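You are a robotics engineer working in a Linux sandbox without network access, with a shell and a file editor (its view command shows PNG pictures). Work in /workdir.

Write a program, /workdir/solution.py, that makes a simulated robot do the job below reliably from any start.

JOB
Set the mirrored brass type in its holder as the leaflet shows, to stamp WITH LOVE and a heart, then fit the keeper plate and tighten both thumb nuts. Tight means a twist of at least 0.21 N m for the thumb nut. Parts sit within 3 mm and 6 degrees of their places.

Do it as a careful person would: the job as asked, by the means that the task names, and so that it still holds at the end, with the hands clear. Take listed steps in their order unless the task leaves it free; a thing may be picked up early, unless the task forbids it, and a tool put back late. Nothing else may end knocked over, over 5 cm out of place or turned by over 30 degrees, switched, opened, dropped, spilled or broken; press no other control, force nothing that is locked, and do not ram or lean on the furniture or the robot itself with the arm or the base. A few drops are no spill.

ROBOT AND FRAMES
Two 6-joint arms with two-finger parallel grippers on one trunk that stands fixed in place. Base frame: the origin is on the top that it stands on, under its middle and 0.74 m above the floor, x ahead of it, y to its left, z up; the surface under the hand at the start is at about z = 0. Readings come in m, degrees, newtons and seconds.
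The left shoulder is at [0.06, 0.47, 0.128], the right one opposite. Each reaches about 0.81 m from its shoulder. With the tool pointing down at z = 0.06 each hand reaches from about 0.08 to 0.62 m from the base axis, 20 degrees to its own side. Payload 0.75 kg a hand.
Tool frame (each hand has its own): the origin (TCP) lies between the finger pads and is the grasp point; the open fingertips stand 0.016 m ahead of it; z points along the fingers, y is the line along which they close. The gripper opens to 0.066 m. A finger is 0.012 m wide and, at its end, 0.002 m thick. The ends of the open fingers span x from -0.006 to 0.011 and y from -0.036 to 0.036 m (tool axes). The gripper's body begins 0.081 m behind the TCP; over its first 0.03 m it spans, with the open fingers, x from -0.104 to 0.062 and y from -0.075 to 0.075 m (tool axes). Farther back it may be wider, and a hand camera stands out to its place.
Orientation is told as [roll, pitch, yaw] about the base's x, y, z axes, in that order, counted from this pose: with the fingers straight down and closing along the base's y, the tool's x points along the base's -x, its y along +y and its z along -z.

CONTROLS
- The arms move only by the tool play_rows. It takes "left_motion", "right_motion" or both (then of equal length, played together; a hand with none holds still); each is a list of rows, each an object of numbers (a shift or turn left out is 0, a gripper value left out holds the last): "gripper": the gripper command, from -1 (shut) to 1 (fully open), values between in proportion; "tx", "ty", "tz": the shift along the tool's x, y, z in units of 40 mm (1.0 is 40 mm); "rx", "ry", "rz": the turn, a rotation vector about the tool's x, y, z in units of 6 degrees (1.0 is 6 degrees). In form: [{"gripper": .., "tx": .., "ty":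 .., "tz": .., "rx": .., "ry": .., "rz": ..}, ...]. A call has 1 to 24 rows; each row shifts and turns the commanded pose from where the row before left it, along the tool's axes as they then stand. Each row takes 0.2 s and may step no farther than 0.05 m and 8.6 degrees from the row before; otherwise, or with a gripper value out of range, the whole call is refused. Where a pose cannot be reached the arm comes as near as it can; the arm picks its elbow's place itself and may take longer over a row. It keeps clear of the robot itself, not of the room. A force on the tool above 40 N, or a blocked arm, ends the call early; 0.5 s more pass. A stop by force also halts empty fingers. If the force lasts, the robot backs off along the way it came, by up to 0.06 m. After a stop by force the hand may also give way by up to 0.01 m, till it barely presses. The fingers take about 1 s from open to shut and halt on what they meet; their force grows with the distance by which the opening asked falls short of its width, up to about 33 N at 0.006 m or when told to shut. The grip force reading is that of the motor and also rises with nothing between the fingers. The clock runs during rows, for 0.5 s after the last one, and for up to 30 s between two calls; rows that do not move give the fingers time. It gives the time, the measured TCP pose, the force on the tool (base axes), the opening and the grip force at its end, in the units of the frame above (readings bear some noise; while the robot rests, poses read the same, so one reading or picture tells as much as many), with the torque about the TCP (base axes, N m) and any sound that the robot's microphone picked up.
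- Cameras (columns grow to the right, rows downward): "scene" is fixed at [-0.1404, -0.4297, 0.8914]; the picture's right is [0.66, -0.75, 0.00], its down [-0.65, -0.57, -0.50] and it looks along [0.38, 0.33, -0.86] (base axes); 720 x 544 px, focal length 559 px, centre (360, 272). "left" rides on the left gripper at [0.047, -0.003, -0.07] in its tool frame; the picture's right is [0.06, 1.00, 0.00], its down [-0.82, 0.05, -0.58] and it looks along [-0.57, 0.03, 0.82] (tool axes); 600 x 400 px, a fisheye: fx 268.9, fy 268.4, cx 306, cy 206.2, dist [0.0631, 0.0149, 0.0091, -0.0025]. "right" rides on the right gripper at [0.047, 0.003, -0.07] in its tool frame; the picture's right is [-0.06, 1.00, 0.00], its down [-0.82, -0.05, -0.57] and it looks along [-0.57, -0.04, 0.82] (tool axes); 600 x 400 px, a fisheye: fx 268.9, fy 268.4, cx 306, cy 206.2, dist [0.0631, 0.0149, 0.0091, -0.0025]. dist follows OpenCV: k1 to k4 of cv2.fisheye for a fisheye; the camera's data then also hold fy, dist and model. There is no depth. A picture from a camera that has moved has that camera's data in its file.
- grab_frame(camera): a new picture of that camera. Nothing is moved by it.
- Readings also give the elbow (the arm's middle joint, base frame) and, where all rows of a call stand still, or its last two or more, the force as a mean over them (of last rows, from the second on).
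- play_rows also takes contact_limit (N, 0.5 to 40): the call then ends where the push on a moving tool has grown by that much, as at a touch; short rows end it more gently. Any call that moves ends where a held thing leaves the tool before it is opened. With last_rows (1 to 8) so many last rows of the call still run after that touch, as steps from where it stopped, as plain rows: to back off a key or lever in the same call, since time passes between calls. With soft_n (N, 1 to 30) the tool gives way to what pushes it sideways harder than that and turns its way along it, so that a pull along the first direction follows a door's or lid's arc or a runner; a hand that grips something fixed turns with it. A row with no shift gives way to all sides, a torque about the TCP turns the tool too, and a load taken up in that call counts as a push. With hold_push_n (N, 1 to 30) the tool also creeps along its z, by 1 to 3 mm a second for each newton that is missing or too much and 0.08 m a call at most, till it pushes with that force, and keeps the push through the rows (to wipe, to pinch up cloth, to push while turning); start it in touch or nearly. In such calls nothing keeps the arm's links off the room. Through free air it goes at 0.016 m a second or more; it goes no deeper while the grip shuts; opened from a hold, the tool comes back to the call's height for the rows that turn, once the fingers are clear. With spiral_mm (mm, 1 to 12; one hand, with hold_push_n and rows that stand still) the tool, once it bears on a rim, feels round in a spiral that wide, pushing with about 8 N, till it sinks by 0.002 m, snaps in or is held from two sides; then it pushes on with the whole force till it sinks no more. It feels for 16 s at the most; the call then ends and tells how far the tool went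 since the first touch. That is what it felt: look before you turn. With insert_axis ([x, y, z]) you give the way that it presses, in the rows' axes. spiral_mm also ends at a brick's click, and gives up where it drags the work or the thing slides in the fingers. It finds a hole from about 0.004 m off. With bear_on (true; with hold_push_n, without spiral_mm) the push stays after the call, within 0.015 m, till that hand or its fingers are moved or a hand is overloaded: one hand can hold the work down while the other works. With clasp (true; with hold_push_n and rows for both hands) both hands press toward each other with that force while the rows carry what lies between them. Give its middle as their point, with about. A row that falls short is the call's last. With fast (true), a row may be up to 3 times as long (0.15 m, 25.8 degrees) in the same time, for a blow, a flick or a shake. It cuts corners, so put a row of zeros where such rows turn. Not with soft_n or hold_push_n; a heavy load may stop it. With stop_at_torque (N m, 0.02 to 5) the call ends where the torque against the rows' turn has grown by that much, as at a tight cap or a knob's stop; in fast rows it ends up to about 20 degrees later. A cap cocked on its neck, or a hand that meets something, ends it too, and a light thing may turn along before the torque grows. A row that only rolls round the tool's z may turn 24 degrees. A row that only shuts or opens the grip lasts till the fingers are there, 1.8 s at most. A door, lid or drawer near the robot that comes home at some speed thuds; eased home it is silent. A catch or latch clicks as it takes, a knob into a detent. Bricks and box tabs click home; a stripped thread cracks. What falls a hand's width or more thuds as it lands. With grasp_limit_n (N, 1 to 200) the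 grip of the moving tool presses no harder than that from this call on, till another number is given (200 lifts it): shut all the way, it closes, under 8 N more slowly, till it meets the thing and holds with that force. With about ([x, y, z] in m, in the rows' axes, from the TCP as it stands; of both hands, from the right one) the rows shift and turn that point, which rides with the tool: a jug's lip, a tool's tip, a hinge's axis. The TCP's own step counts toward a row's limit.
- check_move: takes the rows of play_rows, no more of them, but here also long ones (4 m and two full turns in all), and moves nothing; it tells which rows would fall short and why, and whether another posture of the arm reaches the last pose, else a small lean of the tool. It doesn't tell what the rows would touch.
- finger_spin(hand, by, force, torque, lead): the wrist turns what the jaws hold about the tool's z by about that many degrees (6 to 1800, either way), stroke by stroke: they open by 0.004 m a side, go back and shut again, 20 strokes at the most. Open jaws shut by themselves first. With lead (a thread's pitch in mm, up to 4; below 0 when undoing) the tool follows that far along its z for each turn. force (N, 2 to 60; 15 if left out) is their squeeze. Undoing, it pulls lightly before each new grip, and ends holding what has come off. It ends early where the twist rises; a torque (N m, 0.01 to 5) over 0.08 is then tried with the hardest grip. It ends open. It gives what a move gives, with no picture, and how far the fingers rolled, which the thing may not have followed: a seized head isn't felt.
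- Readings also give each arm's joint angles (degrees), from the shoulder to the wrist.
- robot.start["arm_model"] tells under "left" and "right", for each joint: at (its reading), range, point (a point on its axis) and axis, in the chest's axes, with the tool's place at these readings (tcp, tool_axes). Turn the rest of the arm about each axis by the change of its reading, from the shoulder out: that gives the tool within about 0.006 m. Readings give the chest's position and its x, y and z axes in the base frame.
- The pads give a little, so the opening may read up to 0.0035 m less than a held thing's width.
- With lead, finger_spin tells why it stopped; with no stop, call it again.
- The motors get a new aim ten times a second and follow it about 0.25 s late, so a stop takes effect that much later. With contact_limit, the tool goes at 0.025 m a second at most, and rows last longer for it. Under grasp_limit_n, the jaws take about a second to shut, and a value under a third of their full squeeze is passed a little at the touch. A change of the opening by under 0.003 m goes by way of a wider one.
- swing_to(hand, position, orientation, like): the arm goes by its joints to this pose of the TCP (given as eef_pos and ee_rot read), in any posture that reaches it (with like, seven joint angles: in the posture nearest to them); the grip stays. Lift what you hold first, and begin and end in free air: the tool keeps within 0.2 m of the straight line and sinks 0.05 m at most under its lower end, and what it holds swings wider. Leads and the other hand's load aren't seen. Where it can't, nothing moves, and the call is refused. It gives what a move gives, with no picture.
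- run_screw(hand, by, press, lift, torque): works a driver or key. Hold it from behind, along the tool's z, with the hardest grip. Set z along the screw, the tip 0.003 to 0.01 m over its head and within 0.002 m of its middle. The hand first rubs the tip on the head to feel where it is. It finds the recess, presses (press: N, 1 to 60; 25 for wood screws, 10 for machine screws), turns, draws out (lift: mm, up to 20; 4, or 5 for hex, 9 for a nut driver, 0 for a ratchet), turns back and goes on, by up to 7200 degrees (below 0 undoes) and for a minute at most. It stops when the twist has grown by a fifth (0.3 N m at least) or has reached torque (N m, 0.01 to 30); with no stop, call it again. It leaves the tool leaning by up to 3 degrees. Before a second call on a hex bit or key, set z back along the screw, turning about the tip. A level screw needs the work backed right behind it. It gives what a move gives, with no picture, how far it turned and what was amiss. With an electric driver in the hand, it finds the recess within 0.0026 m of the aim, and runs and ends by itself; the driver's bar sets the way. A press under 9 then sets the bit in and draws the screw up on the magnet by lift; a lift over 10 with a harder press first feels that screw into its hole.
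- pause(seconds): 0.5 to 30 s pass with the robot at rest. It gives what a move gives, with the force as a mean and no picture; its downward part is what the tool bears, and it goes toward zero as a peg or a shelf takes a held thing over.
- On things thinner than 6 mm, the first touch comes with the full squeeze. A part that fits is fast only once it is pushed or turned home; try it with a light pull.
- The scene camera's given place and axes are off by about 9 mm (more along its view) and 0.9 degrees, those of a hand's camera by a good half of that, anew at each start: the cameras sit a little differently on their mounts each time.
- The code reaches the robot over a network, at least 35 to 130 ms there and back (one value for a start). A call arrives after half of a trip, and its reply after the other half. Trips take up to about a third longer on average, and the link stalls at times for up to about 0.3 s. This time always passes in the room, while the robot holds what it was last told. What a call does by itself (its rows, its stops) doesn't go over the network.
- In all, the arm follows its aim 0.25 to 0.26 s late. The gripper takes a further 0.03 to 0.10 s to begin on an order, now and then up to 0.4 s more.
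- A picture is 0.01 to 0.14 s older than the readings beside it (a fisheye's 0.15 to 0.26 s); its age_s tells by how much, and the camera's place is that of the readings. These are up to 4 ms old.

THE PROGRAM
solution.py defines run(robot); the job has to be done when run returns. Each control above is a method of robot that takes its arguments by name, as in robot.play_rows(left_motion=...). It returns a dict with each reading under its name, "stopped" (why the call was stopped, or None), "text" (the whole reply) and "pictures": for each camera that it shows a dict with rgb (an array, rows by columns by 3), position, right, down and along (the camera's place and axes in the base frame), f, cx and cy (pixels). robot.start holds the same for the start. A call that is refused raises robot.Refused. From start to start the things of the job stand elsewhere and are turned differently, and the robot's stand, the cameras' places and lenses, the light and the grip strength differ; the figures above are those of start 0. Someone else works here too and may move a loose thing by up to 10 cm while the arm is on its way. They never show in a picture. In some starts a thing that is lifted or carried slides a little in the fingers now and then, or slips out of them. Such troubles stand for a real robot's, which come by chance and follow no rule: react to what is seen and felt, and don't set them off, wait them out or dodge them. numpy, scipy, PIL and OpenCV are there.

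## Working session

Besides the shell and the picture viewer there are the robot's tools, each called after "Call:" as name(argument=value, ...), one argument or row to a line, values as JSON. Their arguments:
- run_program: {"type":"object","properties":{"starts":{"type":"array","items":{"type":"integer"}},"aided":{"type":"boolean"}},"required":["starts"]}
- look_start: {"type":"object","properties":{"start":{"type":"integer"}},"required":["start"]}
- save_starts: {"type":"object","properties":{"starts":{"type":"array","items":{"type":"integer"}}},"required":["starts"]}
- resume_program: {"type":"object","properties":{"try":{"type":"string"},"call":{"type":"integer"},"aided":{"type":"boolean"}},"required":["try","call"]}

Start 0 reads:
t: 0.0
left_eef_pos: [0.3475, 0.056, 0.2203]
left_ee_rot: [1.1, 0.8, -0.4]
left_contact_force: [1.5, -1.5, 0.3]
left_ft_torque: [0.02, 0.02, -0.01]
left_gripper_width: 0.066
left_gripper_force: 0.1
left_joint angles: [55.2, 34.6, 0.0, 40.1, 0.0, 106.7, 54.7]
left_elbow: [0.1849, 0.2889, 0.3405]
right_eef_pos: [0.3528, -0.328, 0.2234]
right_ee_rot: [-0.5, 1.0, 0.2]
right_contact_force: [-0.6, 0.4, 0.3]
right_ft_torque: [-0.02, 0.0, -0.01]
right_gripper_width: 0.0659
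right_gripper_force: 0.1
right_joint angles: [25.9, -5.7, 0.0, 97.5, 0.0, 89.4, 25.7]
right_elbow: [0.0861, -0.4566, 0.4317]
chest position: [0.0001, 0.0, 0.1281]
chest axes: [[1.0, 0.0, 0.0], [0.0, 1.0, 0.0], [0.0, 0.0, 1.0]]
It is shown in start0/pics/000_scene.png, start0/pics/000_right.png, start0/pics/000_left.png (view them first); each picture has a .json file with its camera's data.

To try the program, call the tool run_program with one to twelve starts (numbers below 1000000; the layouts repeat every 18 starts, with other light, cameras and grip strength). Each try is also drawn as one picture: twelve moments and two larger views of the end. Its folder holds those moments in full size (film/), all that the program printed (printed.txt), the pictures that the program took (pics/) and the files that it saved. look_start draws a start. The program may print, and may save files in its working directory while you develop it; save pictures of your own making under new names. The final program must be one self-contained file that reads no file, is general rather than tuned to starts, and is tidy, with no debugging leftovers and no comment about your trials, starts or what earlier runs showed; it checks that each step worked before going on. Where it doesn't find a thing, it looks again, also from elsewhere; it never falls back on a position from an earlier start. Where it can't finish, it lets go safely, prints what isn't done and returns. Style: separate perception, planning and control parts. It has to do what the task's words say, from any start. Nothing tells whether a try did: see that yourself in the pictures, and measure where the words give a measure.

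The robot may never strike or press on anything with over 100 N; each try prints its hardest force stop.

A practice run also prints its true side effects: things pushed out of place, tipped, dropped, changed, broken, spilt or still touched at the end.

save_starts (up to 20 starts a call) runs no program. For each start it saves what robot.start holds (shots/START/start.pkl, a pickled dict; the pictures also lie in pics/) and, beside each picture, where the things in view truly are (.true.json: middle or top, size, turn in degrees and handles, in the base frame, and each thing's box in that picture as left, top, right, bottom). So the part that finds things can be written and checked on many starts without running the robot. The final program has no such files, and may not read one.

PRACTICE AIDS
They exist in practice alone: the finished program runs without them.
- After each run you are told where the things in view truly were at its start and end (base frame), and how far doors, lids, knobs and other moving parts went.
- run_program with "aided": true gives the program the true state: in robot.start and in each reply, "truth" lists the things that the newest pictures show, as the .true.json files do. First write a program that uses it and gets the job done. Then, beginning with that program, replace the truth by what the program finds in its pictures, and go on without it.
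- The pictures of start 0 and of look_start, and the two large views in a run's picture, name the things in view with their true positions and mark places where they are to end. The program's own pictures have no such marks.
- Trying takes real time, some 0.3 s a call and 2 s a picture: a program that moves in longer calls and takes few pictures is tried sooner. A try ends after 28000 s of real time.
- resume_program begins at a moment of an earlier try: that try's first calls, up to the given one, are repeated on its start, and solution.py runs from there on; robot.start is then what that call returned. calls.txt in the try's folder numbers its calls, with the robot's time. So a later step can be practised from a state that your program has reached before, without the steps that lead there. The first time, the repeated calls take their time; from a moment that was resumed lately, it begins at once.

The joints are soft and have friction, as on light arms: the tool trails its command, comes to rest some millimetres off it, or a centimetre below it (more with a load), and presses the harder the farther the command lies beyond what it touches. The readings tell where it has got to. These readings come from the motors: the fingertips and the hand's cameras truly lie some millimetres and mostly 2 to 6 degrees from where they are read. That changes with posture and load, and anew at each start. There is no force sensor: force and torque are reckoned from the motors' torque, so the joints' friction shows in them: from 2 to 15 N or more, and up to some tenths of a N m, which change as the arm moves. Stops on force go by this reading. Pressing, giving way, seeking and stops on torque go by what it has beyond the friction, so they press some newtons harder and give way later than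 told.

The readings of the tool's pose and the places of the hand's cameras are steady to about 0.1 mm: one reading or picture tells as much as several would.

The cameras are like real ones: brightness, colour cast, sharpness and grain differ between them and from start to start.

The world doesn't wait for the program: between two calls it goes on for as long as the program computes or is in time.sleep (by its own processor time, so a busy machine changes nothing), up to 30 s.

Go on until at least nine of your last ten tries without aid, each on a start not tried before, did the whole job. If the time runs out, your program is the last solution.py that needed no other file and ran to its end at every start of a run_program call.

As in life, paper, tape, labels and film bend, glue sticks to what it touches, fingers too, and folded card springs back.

```bash
cd /workdir; ls -laR . | head -50; cat start0/pics/*.json; nproc; free -g; python3 -c "import cv2, scipy, numpy; print(cv2.__version__, scipy.__version__, numpy.__version__)"
```

```text
.:
total 16
drwxr-xr-x  4 agent agent 4096 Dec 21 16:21 .
drwxr-xr-x 22 root  root  4096 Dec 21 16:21 ..
drwxr-xr-x  2 agent agent 4096 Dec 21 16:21 pics
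drwxr-xr-x  3 agent agent 4096 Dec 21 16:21 start0

./pics:
total 8
drwxr-xr-x 2 agent agent 4096 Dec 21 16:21 .
drwxr-xr-x 4 agent agent 4096 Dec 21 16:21 ..

./start0:
total 12
drwxr-xr-x 3 agent agent 4096 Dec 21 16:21 .
drwxr-xr-x 4 agent agent 4096 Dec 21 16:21 ..
drwxr-xr-x 2 agent agent 4096 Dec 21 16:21 pics

./start0/pics:
total 1176
drwxr-xr-x 2 agent agent   4096 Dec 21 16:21 .
drwxr-xr-x 3 agent agent   4096 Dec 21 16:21 ..
-rw-r--r-- 1 agent agent    272 Jan  1  1970 000_left.json
-rw-r--r-- 1 agent agent 302458 Jan  1  1970 000_left.png
-rw-r--r-- 1 agent agent    275 Jan  1  1970 000_right.json
-rw-r--r-- 1 agent agent 286481 Jan  1  1970 000_right.png
-rw-r--r-- 1 agent agent    197 Jan  1  1970 000_scene.json
-rw-r--r-- 1 agent agent 590851 Jan  1  1970 000_scene.png
{"position": [0.3007, 0.0536, 0.2916], "right": [-0.0527, 0.9985, 0.0198], "down": [0.8251, 0.0323, 0.564], "along": [0.5625, 0.046, -0.8255], "f": 268.9, "cx": 306.0, "cy": 206.2, "fy": 268.4, "dist": [0.0631, 0.0149, 0.0091, -0.0025], "model": "fisheye", "age_s": 0.193}{"position": [0.3073, -0.3241, 0.2944], "right": [0.056, 0.9983, -0.011], "down": [0.8275, -0.0402, 0.5601], "along": [0.5588, -0.0404, -0.8283], "f": 268.9, "cx": 306.0, "cy": 206.2, "fy": 268.4, "dist": [0.0631, 0.0149, 0.0091, -0.0025], "model": "fisheye", "age_s": 0.246}{"position": [-0.1404, -0.4297, 0.8914], "right": [0.6572, -0.7537, 0.0], "down": [-0.652, -0.5685, -0.5017], "along": [0.3781, 0.3297, -0.865], "f": 559.0, "cx": 360.0, "cy": 272.0, "age_s": 0.07}2
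               total        used        free      shared  buff/cache   available
Mem:               3           0           3           0           0           3
Swap:              0           0           0
4.12.0 1.16.1 2.3.5
```

View /workdir/start0/pics/000_scene.png

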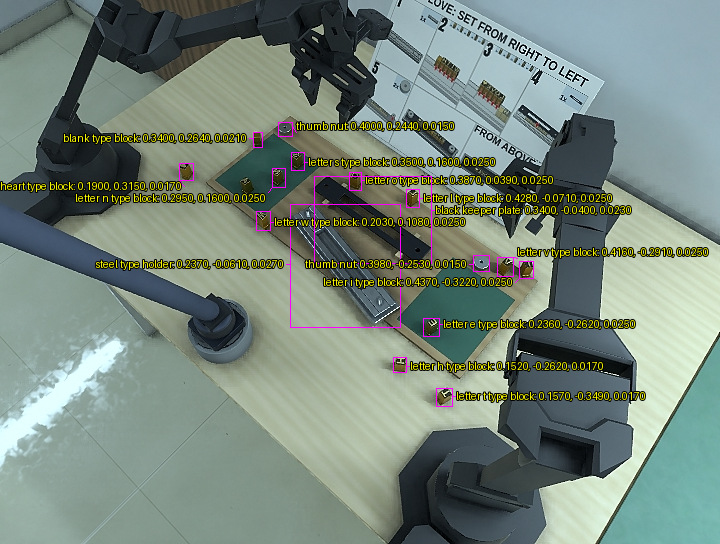

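View /workdir/start0/pics/000_right.png

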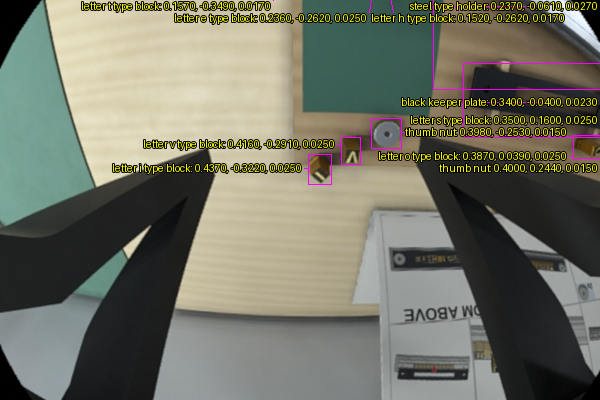

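View /workdir/start0/pics/000_left.png

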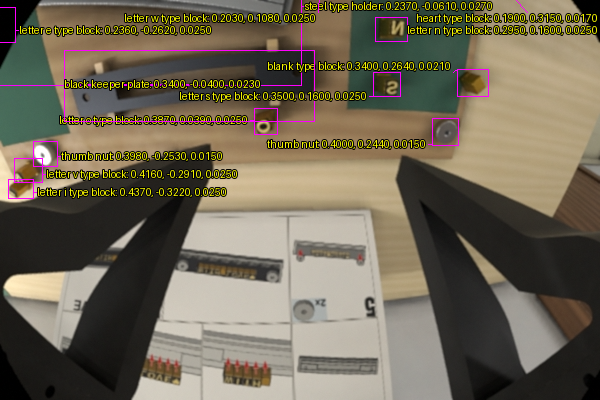

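Call:
save_starts(
  starts=[0,1,2,3,4,5,6,7,8,9,10,11,12,13,14,15,16,17],
)

```text
shots/0: start.pkl, pics/000_scene.true.json, pics/000_right.true.json, pics/000_left.true.json
shots/1: start.pkl, pics/000_scene.true.json, pics/000_right.true.json, pics/000_left.true.json
shots/2: start.pkl, pics/000_scene.true.json, pics/000_right.true.json, pics/000_left.true.json
shots/3: start.pkl, pics/000_scene.true.json, pics/000_right.true.json, pics/000_left.true.json
shots/4: start.pkl, pics/000_scene.true.json, pics/000_right.true.json, pics/000_left.true.json
shots/5: start.pkl, pics/000_scene.true.json, pics/000_right.true.json, pics/000_left.true.json
shots/6: start.pkl, pics/000_scene.true.json, pics/000_right.true.json, pics/000_left.true.json
shots/7: start.pkl, pics/000_scene.true.json, pics/000_right.true.json, pics/000_left.true.json
shots/8: start.pkl, pics/000_scene.true.json, pics/000_right.true.json, pics/000_left.true.json
shots/9: start.pkl, pics/000_scene.true.json, pics/000_right.true.json, pics/000_left.true.json
shots/10: start.pkl, pics/000_scene.true.json, pics/000_right.true.json, pics/000_left.true.json
shots/11: start.pkl, pics/000_scene.true.json, pics/000_right.true.json, pics/000_left.true.json
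shots/12: start.pkl, pics/000_scene.true.json, pics/000_right.true.json, pics/000_left.true.json
shots/13: start.pkl, pics/000_scene.true.json, pics/000_right.true.json, pics/000_left.true.json
shots/14: start.pkl, pics/000_scene.true.json, pics/000_right.true.json, pics/000_left.true.json
shots/15: start.pkl, pics/000_scene.true.json, pics/000_right.true.json, pics/000_left.true.json
shots/16: start.pkl, pics/000_scene.true.json, pics/000_right.true.json, pics/000_left.true.json
shots/17: start.pkl, pics/000_scene.true.json, pics/000_right.true.json, pics/000_left.true.json
```

```bash
cd /workdir; ls -R shots/0; cat shots/0/pics/000_scene.true.json; echo; python3 -c "
import pickle
d=pickle.load(open('shots/0/start.pkl','rb'))
for k,v in d.items():
    if k=='pictures':
        for c,p in v.items(): print(c,{a:(b if a!='rgb' else b.shape) for a,b in p.items()})
    else: print(k,':',v)
"
```

```text
shots/0:
pics
start.pkl

shots/0/pics:
000_left.json
000_left.png
000_left.true.json
000_right.json
000_right.png
000_right.true.json
000_scene.json
000_scene.png
000_scene.true.json
{"time_s": 0.0, "things": [{"name": "steel type holder", "centre": [0.237, -0.061, 0.027], "size": [0.27, 0.056, 0.038], "yaw": -104.0, "tilt": 0, "foot_top_z": [0.008, 0.046], "box": [290, 204, 400, 327]}, {"name": "letter w type block", "centre": [0.203, 0.108, 0.025], "size": [0.014, 0.02, 0.034], "yaw": 180.0, "tilt": 0, "foot_top_z": [0.008, 0.042], "box": [256, 211, 270, 230]}, {"name": "letter i type block", "centre": [0.437, -0.322, 0.025], "size": [0.014, 0.02, 0.034], "yaw": -43.0, "tilt": 0, "foot_top_z": [0.008, 0.042], "box": [519, 261, 533, 278]}, {"name": "letter t type block", "centre": [0.157, -0.349, 0.017], "size": [0.014, 0.02, 0.034], "yaw": 71.0, "tilt": 0, "foot_top_z":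 [0.0, 0.034], "box": [436, 388, 452, 406]}, {"name": "letter h type block", "centre": [0.152, -0.262, 0.017], "size": [0.014, 0.02, 0.034], "yaw": -146.0, "tilt": 0, "foot_top_z": [0.0, 0.034], "box": [393, 357, 406, 372]}, {"name": "blank type block", "centre": [0.34, 0.264, 0.021], "size": [0.014, 0.02, 0.026], "yaw": 135.0, "tilt": 0, "foot_top_z": [0.008, 0.034], "box": [253, 132, 262, 147]}, {"name": "letter l type block", "centre": [0.428, -0.071, 0.025], "size": [0.014, 0.02, 0.034], "yaw": -99.0, "tilt": 0, "foot_top_z": [0.008, 0.042], "box": [406, 189, 419, 207]}, {"name": "letter o type block", "centre": [0.387, 0.039, 0.025], "size": [0.014, 0.02, 0.034], "yaw": 15.0, "tilt": 0, "foot_top_z": [0.008, 0.042], "box": [349, 172, 361, 190]}, {"name": "letter v type block", "centre": [0.416, -0.291, 0.025], "size": [0.014, 0.02, 0.034], "yaw": -92.0, "tilt": 0, "foot_top_z": [0.008, 0.042], "box": [497, 257, 513, 276]}, {"name": "letter e type block", "centre": [0.236, -0.262, 0.025], "size": [0.014, 0.02, 0.034], "yaw": -105.0, "tilt": 0, "foot_top_z": [0.008, 0.042], "box": [423, 318, 439, 336]}, {"name": "heart type block", "centre": [0.19, 0.315, 0.017], "size": [0.014, 0.02, 0.034], "yaw": 110.0, "tilt": 0, "foot_top_z": [0.0, 0.034], "box": [179, 163, 193, 180]}, {"name": "black keeper plate", "centre": [0.34, -0.04, 0.023], "size": [0.256, 0.042, 0.005], "yaw": -90.0, "tilt": 0, "foot_top_z": [0.02, 0.025], "box": [314, 176, 431, 263]}, {"name": "thumb nut", "centre": [0.4, 0.244, 0.015], "size": [0.028, 0.028, 0.013], "yaw": 180.0, "tilt": 0, "foot_top_z": [0.008, 0.021], "box": [278, 122, 292, 136]}, {"name": "thumb nut", "centre": [0.398, -0.253, 0.015], "size": [0.028, 0.028, 0.013], "yaw": -21.0, "tilt": 0, "foot_top_z": [0.008, 0.021], "box": [473, 255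, 489, 271]}, {"name": "letter s type block", "centre": [0.35, 0.16, 0.025], "size": [0.014, 0.02, 0.034], "yaw": -90.0, "tilt": 0, "foot_top_z": [0.008, 0.042], "box": [291, 152, 304, 170]}, {"name": "letter n type block", "centre": [0.295, 0.16, 0.025], "size": [0.014, 0.02, 0.034], "yaw": -90.0, "tilt": 0, "foot_top_z": [0.008, 0.042], "box": [272, 168, 285, 187]}]}
stopped : None
text : t: 0.0
left_eef_pos: [0.3475, 0.056, 0.2203]
left_ee_rot: [1.1, 0.8, -0.4]
left_contact_force: [1.5, -1.5, 0.3]
left_ft_torque: [0.02, 0.02, -0.01]
left_gripper_width: 0.066
left_gripper_force: 0.1
left_joint angles: [55.2, 34.6, 0.0, 40.1, 0.0, 106.7, 54.7]
left_elbow: [0.1849, 0.2889, 0.3405]
right_eef_pos: [0.3528, -0.328, 0.2234]
right_ee_rot: [-0.5, 1.0, 0.2]
right_contact_force: [-0.6, 0.4, 0.3]
right_ft_torque: [-0.02, 0.0, -0.01]
right_gripper_width: 0.0659
right_gripper_force: 0.1
right_joint angles: [25.9, -5.7, 0.0, 97.5, 0.0, 89.4, 25.7]
right_elbow: [0.0861, -0.4566, 0.4317]
chest position: [0.0001, 0.0, 0.1281]
chest axes: [[1.0, 0.0, 0.0], [0.0, 1.0, 0.0], [0.0, 0.0, 1.0]]
t : 0.0
left_eef_pos : [0.3475, 0.056, 0.2203]
left_ee_rot : [1.1, 0.8, -0.4]
left_contact_force : [1.5, -1.5, 0.3]
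left_ft_torque : [0.02, 0.02, -0.01]
left_gripper_width : 0.066
left_gripper_force : 0.1
left_joint angles : [55.2, 34.6, 0.0, 40.1, 0.0, 106.7, 54.7]
left_elbow : [0.1849, 0.2889, 0.3405]
right_eef_pos : [0.3528, -0.328, 0.2234]
right_ee_rot : [-0.5, 1.0, 0.2]
right_contact_force : [-0.6, 0.4, 0.3]
right_ft_torque : [-0.02, 0.0, -0.01]
right_gripper_width : 0.0659
right_gripper_force : 0.1
right_joint angles : [25.9, -5.7, 0.0, 97.5, 0.0, 89.4, 25.7]
right_elbow : [0.0861, -0.4566, 0.4317]
chest position : [0.0001, 0.0, 0.1281]
chest axes : [[1.0, 0.0, 0.0], [0.0, 1.0, 0.0], [0.0, 0.0, 1.0]]
scene {'position': array([-0.1404, -0.4297,  0.8914]), 'right': array([ 0.6572, -0.7537,  0.    ]), 'down': array([-0.652 , -0.5685, -0.5017]), 'along': array([ 0.3781,  0.3297, -0.865 ]), 'f': 559.0, 'cx': 360.0, 'cy': 272.0, 'age_s': 0.07, 'rgb': (544, 720, 3)}
right {'position': array([ 0.3073, -0.3241,  0.2944]), 'right': array([ 0.056 ,  0.9983, -0.011 ]), 'down': array([ 0.8275, -0.0402,  0.5601]), 'along': array([ 0.5588, -0.0404, -0.8283]), 'f': 268.9, 'cx': 306.0, 'cy': 206.2, 'fy': 268.4, 'dist': array([ 0.0631,  0.0149,  0.0091, -0.0025]), 'model': 'fisheye', 'age_s': 0.246, 'rgb': (400, 600, 3)}
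left {'position': array([0.3007, 0.0536, 0.2916]), 'right': array([-0.0527,  0.9985,  0.0198]), 'down': array([0.8251, 0.0323, 0.564 ]), 'along': array([ 0.5625,  0.046 , -0.8255]), 'f': 268.9, 'cx': 306.0, 'cy': 206.2, 'fy': 268.4, 'dist': array([ 0.0631,  0.0149,  0.0091, -0.0025]), 'model': 'fisheye', 'age_s': 0.193, 'rgb': (400, 600, 3)}
arm_model : {'left': {'at': [55.2, 34.61, 0.0, 40.12, 0.03, 106.66, 54.71], 'range': [[-175.0, 175.0], [-104.0, 70.0], [0.0, 0.0], [2.0, 178.0], [-175.0, 175.0], [-105.0, 126.0], [-175.0, 175.0]], 'point': [[0.06, 0.47, -0.048], [0.06, 0.47, 0.0], [0.06, 0.47, 0.0], [0.1852, 0.2898, 0.2131], [0.2953, 0.1314, 0.2658], [0.3504, 0.0522, 0.2921], [0.3489, 0.0542, 0.1874]], 'axis': [[0.0, 0.0, -1.0], [0.8211, 0.5707, 0.0], [0.0, 0.0, 0.0], [0.8211, 0.5707, 0.0], [-0.5506, 0.7922, -0.2634], [0.8212, 0.5706, -0.0005], [0.0143, -0.0196, 0.9997]], 'slides': [False, False, False, False, False, False, False], 'tcp': [0.3476, 0.0561, 0.0925], 'tool_axes': [[-0.9999, 0.0078, 0.0137], [0.0081, 0.9998, 0.0195], [-0.0135, 0.0196, -0.9997]]}, 'right': {'at': [25.87, -5.69, 0.0, 97.49, -0.02, 89.39, 25.66], 'range': [[-175.0, 175.0], [-104.0, 70.0], [0.0, 0.0], [2.0, 178.0], [-175.0, 175.0], [-105.0, 126.0], [-175.0, 175.0]], 'point': [[0.06, -0.47, -0.048], [0.06, -0.47, 0.0], [0.06, -0.47, 0.0], [0.0866, -0.4571, 0.3045], [0.2664, -0.3699, 0.2982], [0.3564, -0.3263, 0.295], [0.3544, -0.3273, 0.1903]], 'axis': [[0.0, 0.0, 1.0], [-0.4363, 0.8998, 0.0], [0.0, 0.0, 0.0], [-0.4363, 0.8998, 0.0], [0.8993, 0.4361, -0.0315], [-0.4364, 0.8998, -0.0003], [-0.0186, -0.0094, -0.9998]], 'slides': [False, False, False, False, False, False, False], 'tcp': [0.3527, -0.3281, 0.0953], 'tool_axes': [[-0.9998, -0.0029, 0.0179], [-0.003, 1.0, -0.0093], [-0.0178, -0.0094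, -0.9998]]}}
```

View /workdir/shots/0/pics/000_scene.png

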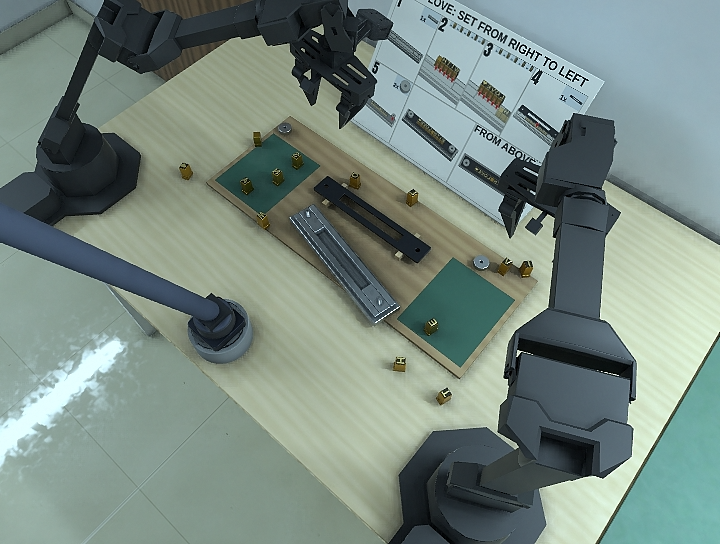

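```bash
cd /workdir; python3 -c "
import json,glob
for s in range(18):
    T={}
    for c in ['scene','left','right']:
        for t in json.load(open(f'shots/{s}/pics/000_{c}.true.json'))['things']:
            T[(t['name'],tuple(t['centre']))]=t
    print('---',s,len(T))
    print('; '.join(f\"{t['name'].replace(' type block','').replace('letter ','')} {t['centre'][0]:.3f},{t['centre'][1]:.3f},{t['foot_top_z'][0]:.3f} y{t['yaw']:.0f}\"+(f' TILT{t[\"tilt\"]}' if t['tilt'] else '') for t in T.values()))
"
python3 -c "
import cv2,numpy as np
ims=[cv2.imread(f'/workdir/shots/{s}/pics/000_scene.png') for s in range(18)]
for k in range(3):
    cv2.imwrite(f'/tmp/m{k}.png',np.vstack([np.hstack(ims[6*k:6*k+3]),np.hstack(ims[6*k+3:6*k+6])]))
"
```

```text
--- 0 16
steel type holder 0.237,-0.061,0.008 y-104; w 0.203,0.108,0.008 y180; i 0.437,-0.322,0.008 y-43; t 0.157,-0.349,0.000 y71; h 0.152,-0.262,0.000 y-146; blank 0.340,0.264,0.008 y135; l 0.428,-0.071,0.008 y-99; o 0.387,0.039,0.008 y15; v 0.416,-0.291,0.008 y-92; e 0.236,-0.262,0.008 y-105; heart 0.190,0.315,0.000 y110; black keeper plate 0.340,-0.040,0.020 y-90; thumb nut 0.400,0.244,0.008 y180; thumb nut 0.398,-0.253,0.008 y-21; s 0.350,0.160,0.008 y-90; n 0.295,0.160,0.008 y-90
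--- 1 16
steel type holder 0.152,-0.018,0.000 y72 TILT4; w 0.166,0.195,0.000 y163; i 0.294,-0.067,0.008 y29; t 0.245,-0.347,0.000 y135; h 0.292,-0.001,0.008 y149; blank 0.405,0.094,0.008 y-153; l 0.320,-0.236,0.008 y-4; o 0.239,0.368,0.000 y124; v 0.173,-0.344,0.000 y-11; e 0.255,0.003,0.008 y-83; heart 0.267,0.314,0.008 y78; black keeper plate 0.340,0.010,0.020 y-90; thumb nut 0.450,0.015,-0.002 y94 TILT16; thumb nut 0.255,0.098,0.008 y25; type board 0.320,0.010,0.000 y-90; n 0.295,0.210,0.008 y-90
--- 2 16
steel type holder 0.204,0.052,0.008 y-90; w 0.094,0.346,0.000 y-170; i 0.123,-0.264,0.000 y-173 TILT90; t 0.368,-0.129,0.008 y-109; h 0.129,0.050,0.000 y26 TILT90; blank 0.262,0.345,0.008 y152; l 0.143,-0.195,0.000 y-97; o 0.117,0.108,0.000 y36; v 0.248,-0.280,0.000 y-69 TILT90; e 0.203,-0.248,0.008 y-134; heart 0.154,0.229,0.008 y0; black keeper plate 0.292,0.052,0.020 y-90; thumb nut 0.329,0.358,0.008 y-118; thumb nut 0.384,-0.054,0.008 y-55; s 0.301,0.252,0.008 y-90; type board 0.272,0.052,0.000 y-90
--- 3 16
steel type holder 0.202,0.010,0.008 y-90; w 0.351,-0.019,0.008 y17; i 0.114,-0.021,0.000 y14; t 0.377,-0.200,0.008 y20; h 0.317,-0.191,0.008 y115; blank 0.094,0.198,0.000 y97; l 0.289,-0.340,0.000 y116 TILT90; o 0.392,0.351,0.000 y115; v 0.377,-0.253,0.008 y-66; e 0.347,-0.088,0.008 y140; heart 0.112,0.276,0.000 y-155 TILT90; black keeper plate 0.290,0.010,0.020 y-90; thumb nut 0.397,0.051,-0.003 y172 TILT36; thumb nut 0.369,0.135,0.008 y-73; type board 0.270,0.010,0.000 y-90; s 0.300,0.210,0.008 y-90
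--- 4 16
steel type holder 0.145,-0.019,0.000 y82 TILT9; w 0.230,0.092,0.008 y-115; i 0.118,-0.310,0.000 y-166 TILT90; t 0.312,-0.151,0.008 y-36; h 0.363,-0.240,0.008 y142; blank 0.337,-0.017,0.008 y137; l 0.241,-0.140,0.008 y69; o 0.065,0.324,0.000 y6; v 0.244,-0.097,0.008 y-8; e 0.384,-0.289,0.008 y-39; heart 0.089,0.247,0.000 y-98; black keeper plate 0.290,0.010,0.020 y-90; thumb nut 0.058,0.122,0.000 y-6; thumb nut 0.200,0.156,0.008 y-145; type leaflet 0.528,-0.016,0.000 y-87; type board 0.270,0.010,0.000 y-90
--- 5 16
steel type holder 0.252,0.060,0.008 y-90; w 0.160,0.300,-0.002 y-90 TILT95; i 0.154,-0.039,0.000 y106; t 0.439,0.108,0.008 y-42; h 0.431,-0.236,0.008 y87; blank 0.111,0.302,0.000 y138; l 0.227,-0.335,0.000 y128; o 0.262,0.404,0.000 y43 TILT90; v 0.268,-0.259,0.000 y90; e 0.405,-0.132,0.008 y114; heart 0.141,0.229,0.000 y-3; black keeper plate 0.340,0.060,0.020 y-90; thumb nut 0.191,0.185,-0.005 y164 TILT34; thumb nut 0.393,0.004,0.008 y-17; type board 0.320,0.060,0.000 y-90; s 0.350,0.260,0.008 y-90
--- 6 16
steel type holder 0.202,-0.040,0.008 y-90; w 0.220,0.303,-0.002 y-15 TILT95; i 0.353,-0.159,0.008 y-133; t 0.413,-0.245,0.000 y157 TILT90; h 0.342,-0.266,0.008 y-75; blank 0.198,0.296,0.000 y-97 TILT90; l 0.002,-0.141,0.000 y41; o 0.079,0.234,0.000 y75; v 0.124,-0.357,0.000 y-169 TILT90; e 0.104,-0.086,0.000 y-110; heart 0.344,0.250,0.008 y-78; black keeper plate 0.290,-0.040,0.020 y-90; thumb nut 0.102,0.138,0.000 y-154; thumb nut 0.268,-0.413,0.000 y113; type board 0.270,-0.040,0.000 y-90; s 0.300,0.160,0.008 y-90
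--- 7 16
steel type holder 0.252,0.060,0.008 y-90; w 0.434,0.112,0.008 y-28; i 0.080,-0.070,0.000 y-120; t 0.303,-0.288,0.000 y-97; h 0.388,-0.288,-0.002 y8 TILT95; blank 0.224,0.395,0.000 y-35; l 0.247,-0.280,0.000 y21; o 0.288,0.405,0.000 y58; v 0.334,-0.220,0.008 y-70; e 0.400,-0.137,0.008 y164; heart 0.117,0.262,0.000 y-54; black keeper plate 0.340,0.060,0.020 y-90; thumb nut 0.400,-0.004,0.008 y124; thumb nut 0.157,-0.269,0.000 y8; type board 0.320,0.060,0.000 y-90; n 0.295,0.260,0.008 y-90
--- 8 16
steel type holder 0.252,0.060,0.008 y-90; w 0.419,0.278,0.008 y28; i 0.419,-0.246,0.008 y57; t 0.284,-0.134,0.008 y-26; h 0.250,-0.228,0.008 y98; blank 0.144,0.140,0.000 y158; l 0.396,0.081,0.008 y-132; o 0.432,0.093,0.008 y-162; v 0.345,-0.248,0.008 y144; e 0.151,0.023,0.000 y32; heart 0.377,0.288,0.008 y-98; black keeper plate 0.340,0.060,0.020 y-90; thumb nut 0.431,0.030,0.008 y-44; thumb nut 0.445,-0.116,-0.006 y-63 TILT44; n 0.295,0.260,0.008 y-90; s 0.350,0.260,0.008 y-90
--- 9 16
steel type holder 0.202,0.060,0.008 y-90; w 0.384,0.115,0.008 y-97; i 0.388,0.068,0.008 y-83; t 0.232,-0.189,0.008 y159; h 0.424,0.045,-0.002 y105 TILT95; blank 0.335,0.049,0.008 y-86; l 0.117,-0.196,-0.002 y89 TILT95; o 0.209,0.419,0.000 y63; v 0.207,-0.288,0.000 y-77; e 0.116,0.054,0.000 y89; heart 0.367,0.399,0.000 y68; black keeper plate 0.290,0.060,0.020 y-90; thumb nut 0.075,0.247,0.000 y102; thumb nut 0.356,-0.025,0.008 y113; s 0.300,0.260,0.008 y-90; n 0.245,0.260,0.008 y-90
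--- 10 16
steel type holder 0.152,0.060,0.008 y-90; w 0.222,0.355,0.008 y-54; i 0.081,0.071,0.000 y-55; t 0.354,-0.212,0.000 y111; h 0.063,-0.296,0.000 y-101; blank 0.104,0.276,0.008 y116; l 0.375,-0.029,-0.002 y105 TILT95; o 0.334,0.047,0.008 y-118; v 0.223,-0.249,0.008 y-140; e 0.141,-0.280,0.000 y-73 TILT90; heart 0.381,0.371,0.000 y120; black keeper plate 0.240,0.060,0.020 y-90; thumb nut 0.137,0.345,0.008 y-31; thumb nut 0.178,-0.150,0.008 y-21; s 0.250,0.260,0.008 y-90; type board 0.220,0.060,0.000 y-90
--- 11 16
steel type holder 0.252,0.060,0.008 y-90; w 0.307,0.358,0.008 y48; i 0.158,-0.022,-0.002 y-85 TILT95; t 0.169,-0.294,0.000 y-22; h 0.426,-0.132,0.008 y121; blank 0.292,0.217,0.008 y180; l 0.315,-0.258,0.000 y-86; o 0.412,0.127,0.008 y69; v 0.148,-0.123,0.000 y-137; e 0.291,-0.114,0.008 y-74; heart 0.349,0.211,0.008 y171; black keeper plate 0.340,0.060,0.020 y-90; thumb nut 0.186,0.438,0.000 y67; thumb nut 0.331,-0.321,0.000 y62; type board 0.320,0.060,0.000 y-90; s 0.350,0.260,0.008 y-90
--- 12 16
steel type holder 0.252,-0.040,0.008 y-90; w 0.381,0.246,0.008 y77; i 0.423,-0.271,0.008 y161; t 0.401,0.020,0.008 y-108; h 0.282,-0.381,0.000 y71; blank 0.345,0.316,0.000 y92; l 0.172,-0.224,0.000 y-46 TILT90; o 0.435,-0.036,0.008 y117; v 0.154,-0.085,0.000 y-176; e 0.413,-0.120,0.008 y-34; heart 0.465,0.115,0.000 y-162; black keeper plate 0.340,-0.040,0.020 y-90; thumb nut 0.118,0.261,0.000 y111; thumb nut 0.293,-0.214,0.008 y-87; s 0.350,0.160,0.008 y-90; n 0.295,0.160,0.008 y-90
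--- 13 16
steel type holder 0.252,0.060,0.008 y-90; w 0.465,0.297,0.000 y-126 TILT90; i 0.165,-0.089,0.000 y10 TILT90; t 0.207,-0.241,0.008 y-17; h 0.406,-0.146,0.008 y-53; blank 0.181,0.253,0.000 y165; l 0.177,-0.277,0.000 y-118; o 0.429,0.400,0.000 y52; v 0.362,-0.241,0.008 y106; e 0.424,0.059,0.008 y113; heart 0.438,0.144,0.008 y-133; black keeper plate 0.340,0.060,0.020 y-90; thumb nut 0.266,0.422,0.000 y24; thumb nut 0.282,-0.289,0.000 y31; type board 0.320,0.060,0.000 y-90; s 0.350,0.260,0.008 y-90
--- 14 16
steel type holder 0.191,-0.040,0.000 y-51 TILT4; w 0.308,0.171,0.008 y107; i 0.386,-0.032,0.008 y41; t 0.171,-0.256,0.000 y-79; h 0.325,-0.174,0.008 y-108; blank 0.435,0.284,0.008 y38; l 0.435,-0.189,0.008 y-46; o 0.233,0.121,0.008 y28; v 0.153,-0.292,0.000 y108; e 0.185,-0.347,0.000 y27; heart 0.277,0.311,0.008 y-28; black keeper plate 0.340,0.010,0.020 y-90; thumb nut 0.445,-0.021,-0.005 y25 TILT45; thumb nut 0.263,-0.335,0.000 y141; s 0.350,0.210,0.008 y-90; a 0.240,0.240,0.008 y-90
--- 15 16
steel type holder 0.162,-0.099,0.000 y88; w 0.234,0.233,0.008 y-115; i 0.270,-0.093,0.008 y-63; t 0.465,-0.175,0.000 y-174 TILT90; h 0.347,-0.329,0.008 y13 TILT90; blank 0.470,0.056,0.000 y31 TILT90; l 0.426,-0.122,0.008 y134; o 0.467,-0.020,0.000 y139 TILT90; v 0.258,-0.134,0.008 y30; e 0.396,-0.002,0.008 y-154; heart 0.334,0.312,0.000 y-167; black keeper plate 0.343,-0.039,0.020 y-90; thumb nut 0.417,0.197,0.008 y-171; thumb nut 0.255,-0.031,0.008 y-134; s 0.352,0.161,0.008 y-89; n 0.297,0.160,0.008 y-89
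--- 16 16
steel type holder 0.202,0.010,0.008 y-90; w 0.334,0.170,0.008 y-123; i 0.419,0.017,0.000 y-168 TILT90; t 0.298,-0.359,0.000 y-68; h 0.374,-0.050,0.008 y28; blank 0.338,0.038,0.008 y-68; l 0.414,-0.221,-0.002 y85 TILT95; o 0.093,0.052,0.000 y121; v 0.340,-0.270,0.008 y-56; e 0.161,-0.216,0.008 y-124; heart 0.108,0.071,0.000 y-11 TILT90; black keeper plate 0.290,0.010,0.020 y-90; thumb nut 0.369,0.330,-0.002 y106 TILT16; thumb nut 0.011,-0.108,0.000 y137; type board 0.270,0.010,0.000 y-90; type leaflet 0.538,-0.036,0.000 y-93
--- 17 16
steel type holder 0.132,0.026,0.000 y-71 TILT5; w 0.121,0.342,0.000 y14; i 0.306,-0.294,0.000 y-17; t 0.165,-0.176,0.008 y41; h 0.249,-0.203,0.008 y-42; blank 0.341,0.269,0.008 y33; l 0.218,-0.244,0.008 y45; o 0.362,0.144,0.008 y-146; v 0.277,-0.249,0.008 y95; e 0.116,-0.176,0.000 y-57; heart 0.075,0.337,0.000 y179; black keeper plate 0.290,0.060,0.020 y-90; thumb nut 0.345,0.377,-0.005 y110 TILT38; thumb nut 0.346,-0.003,0.008 y11; type board 0.270,0.060,0.000 y-90; s 0.300,0.260,0.008 y-90
```

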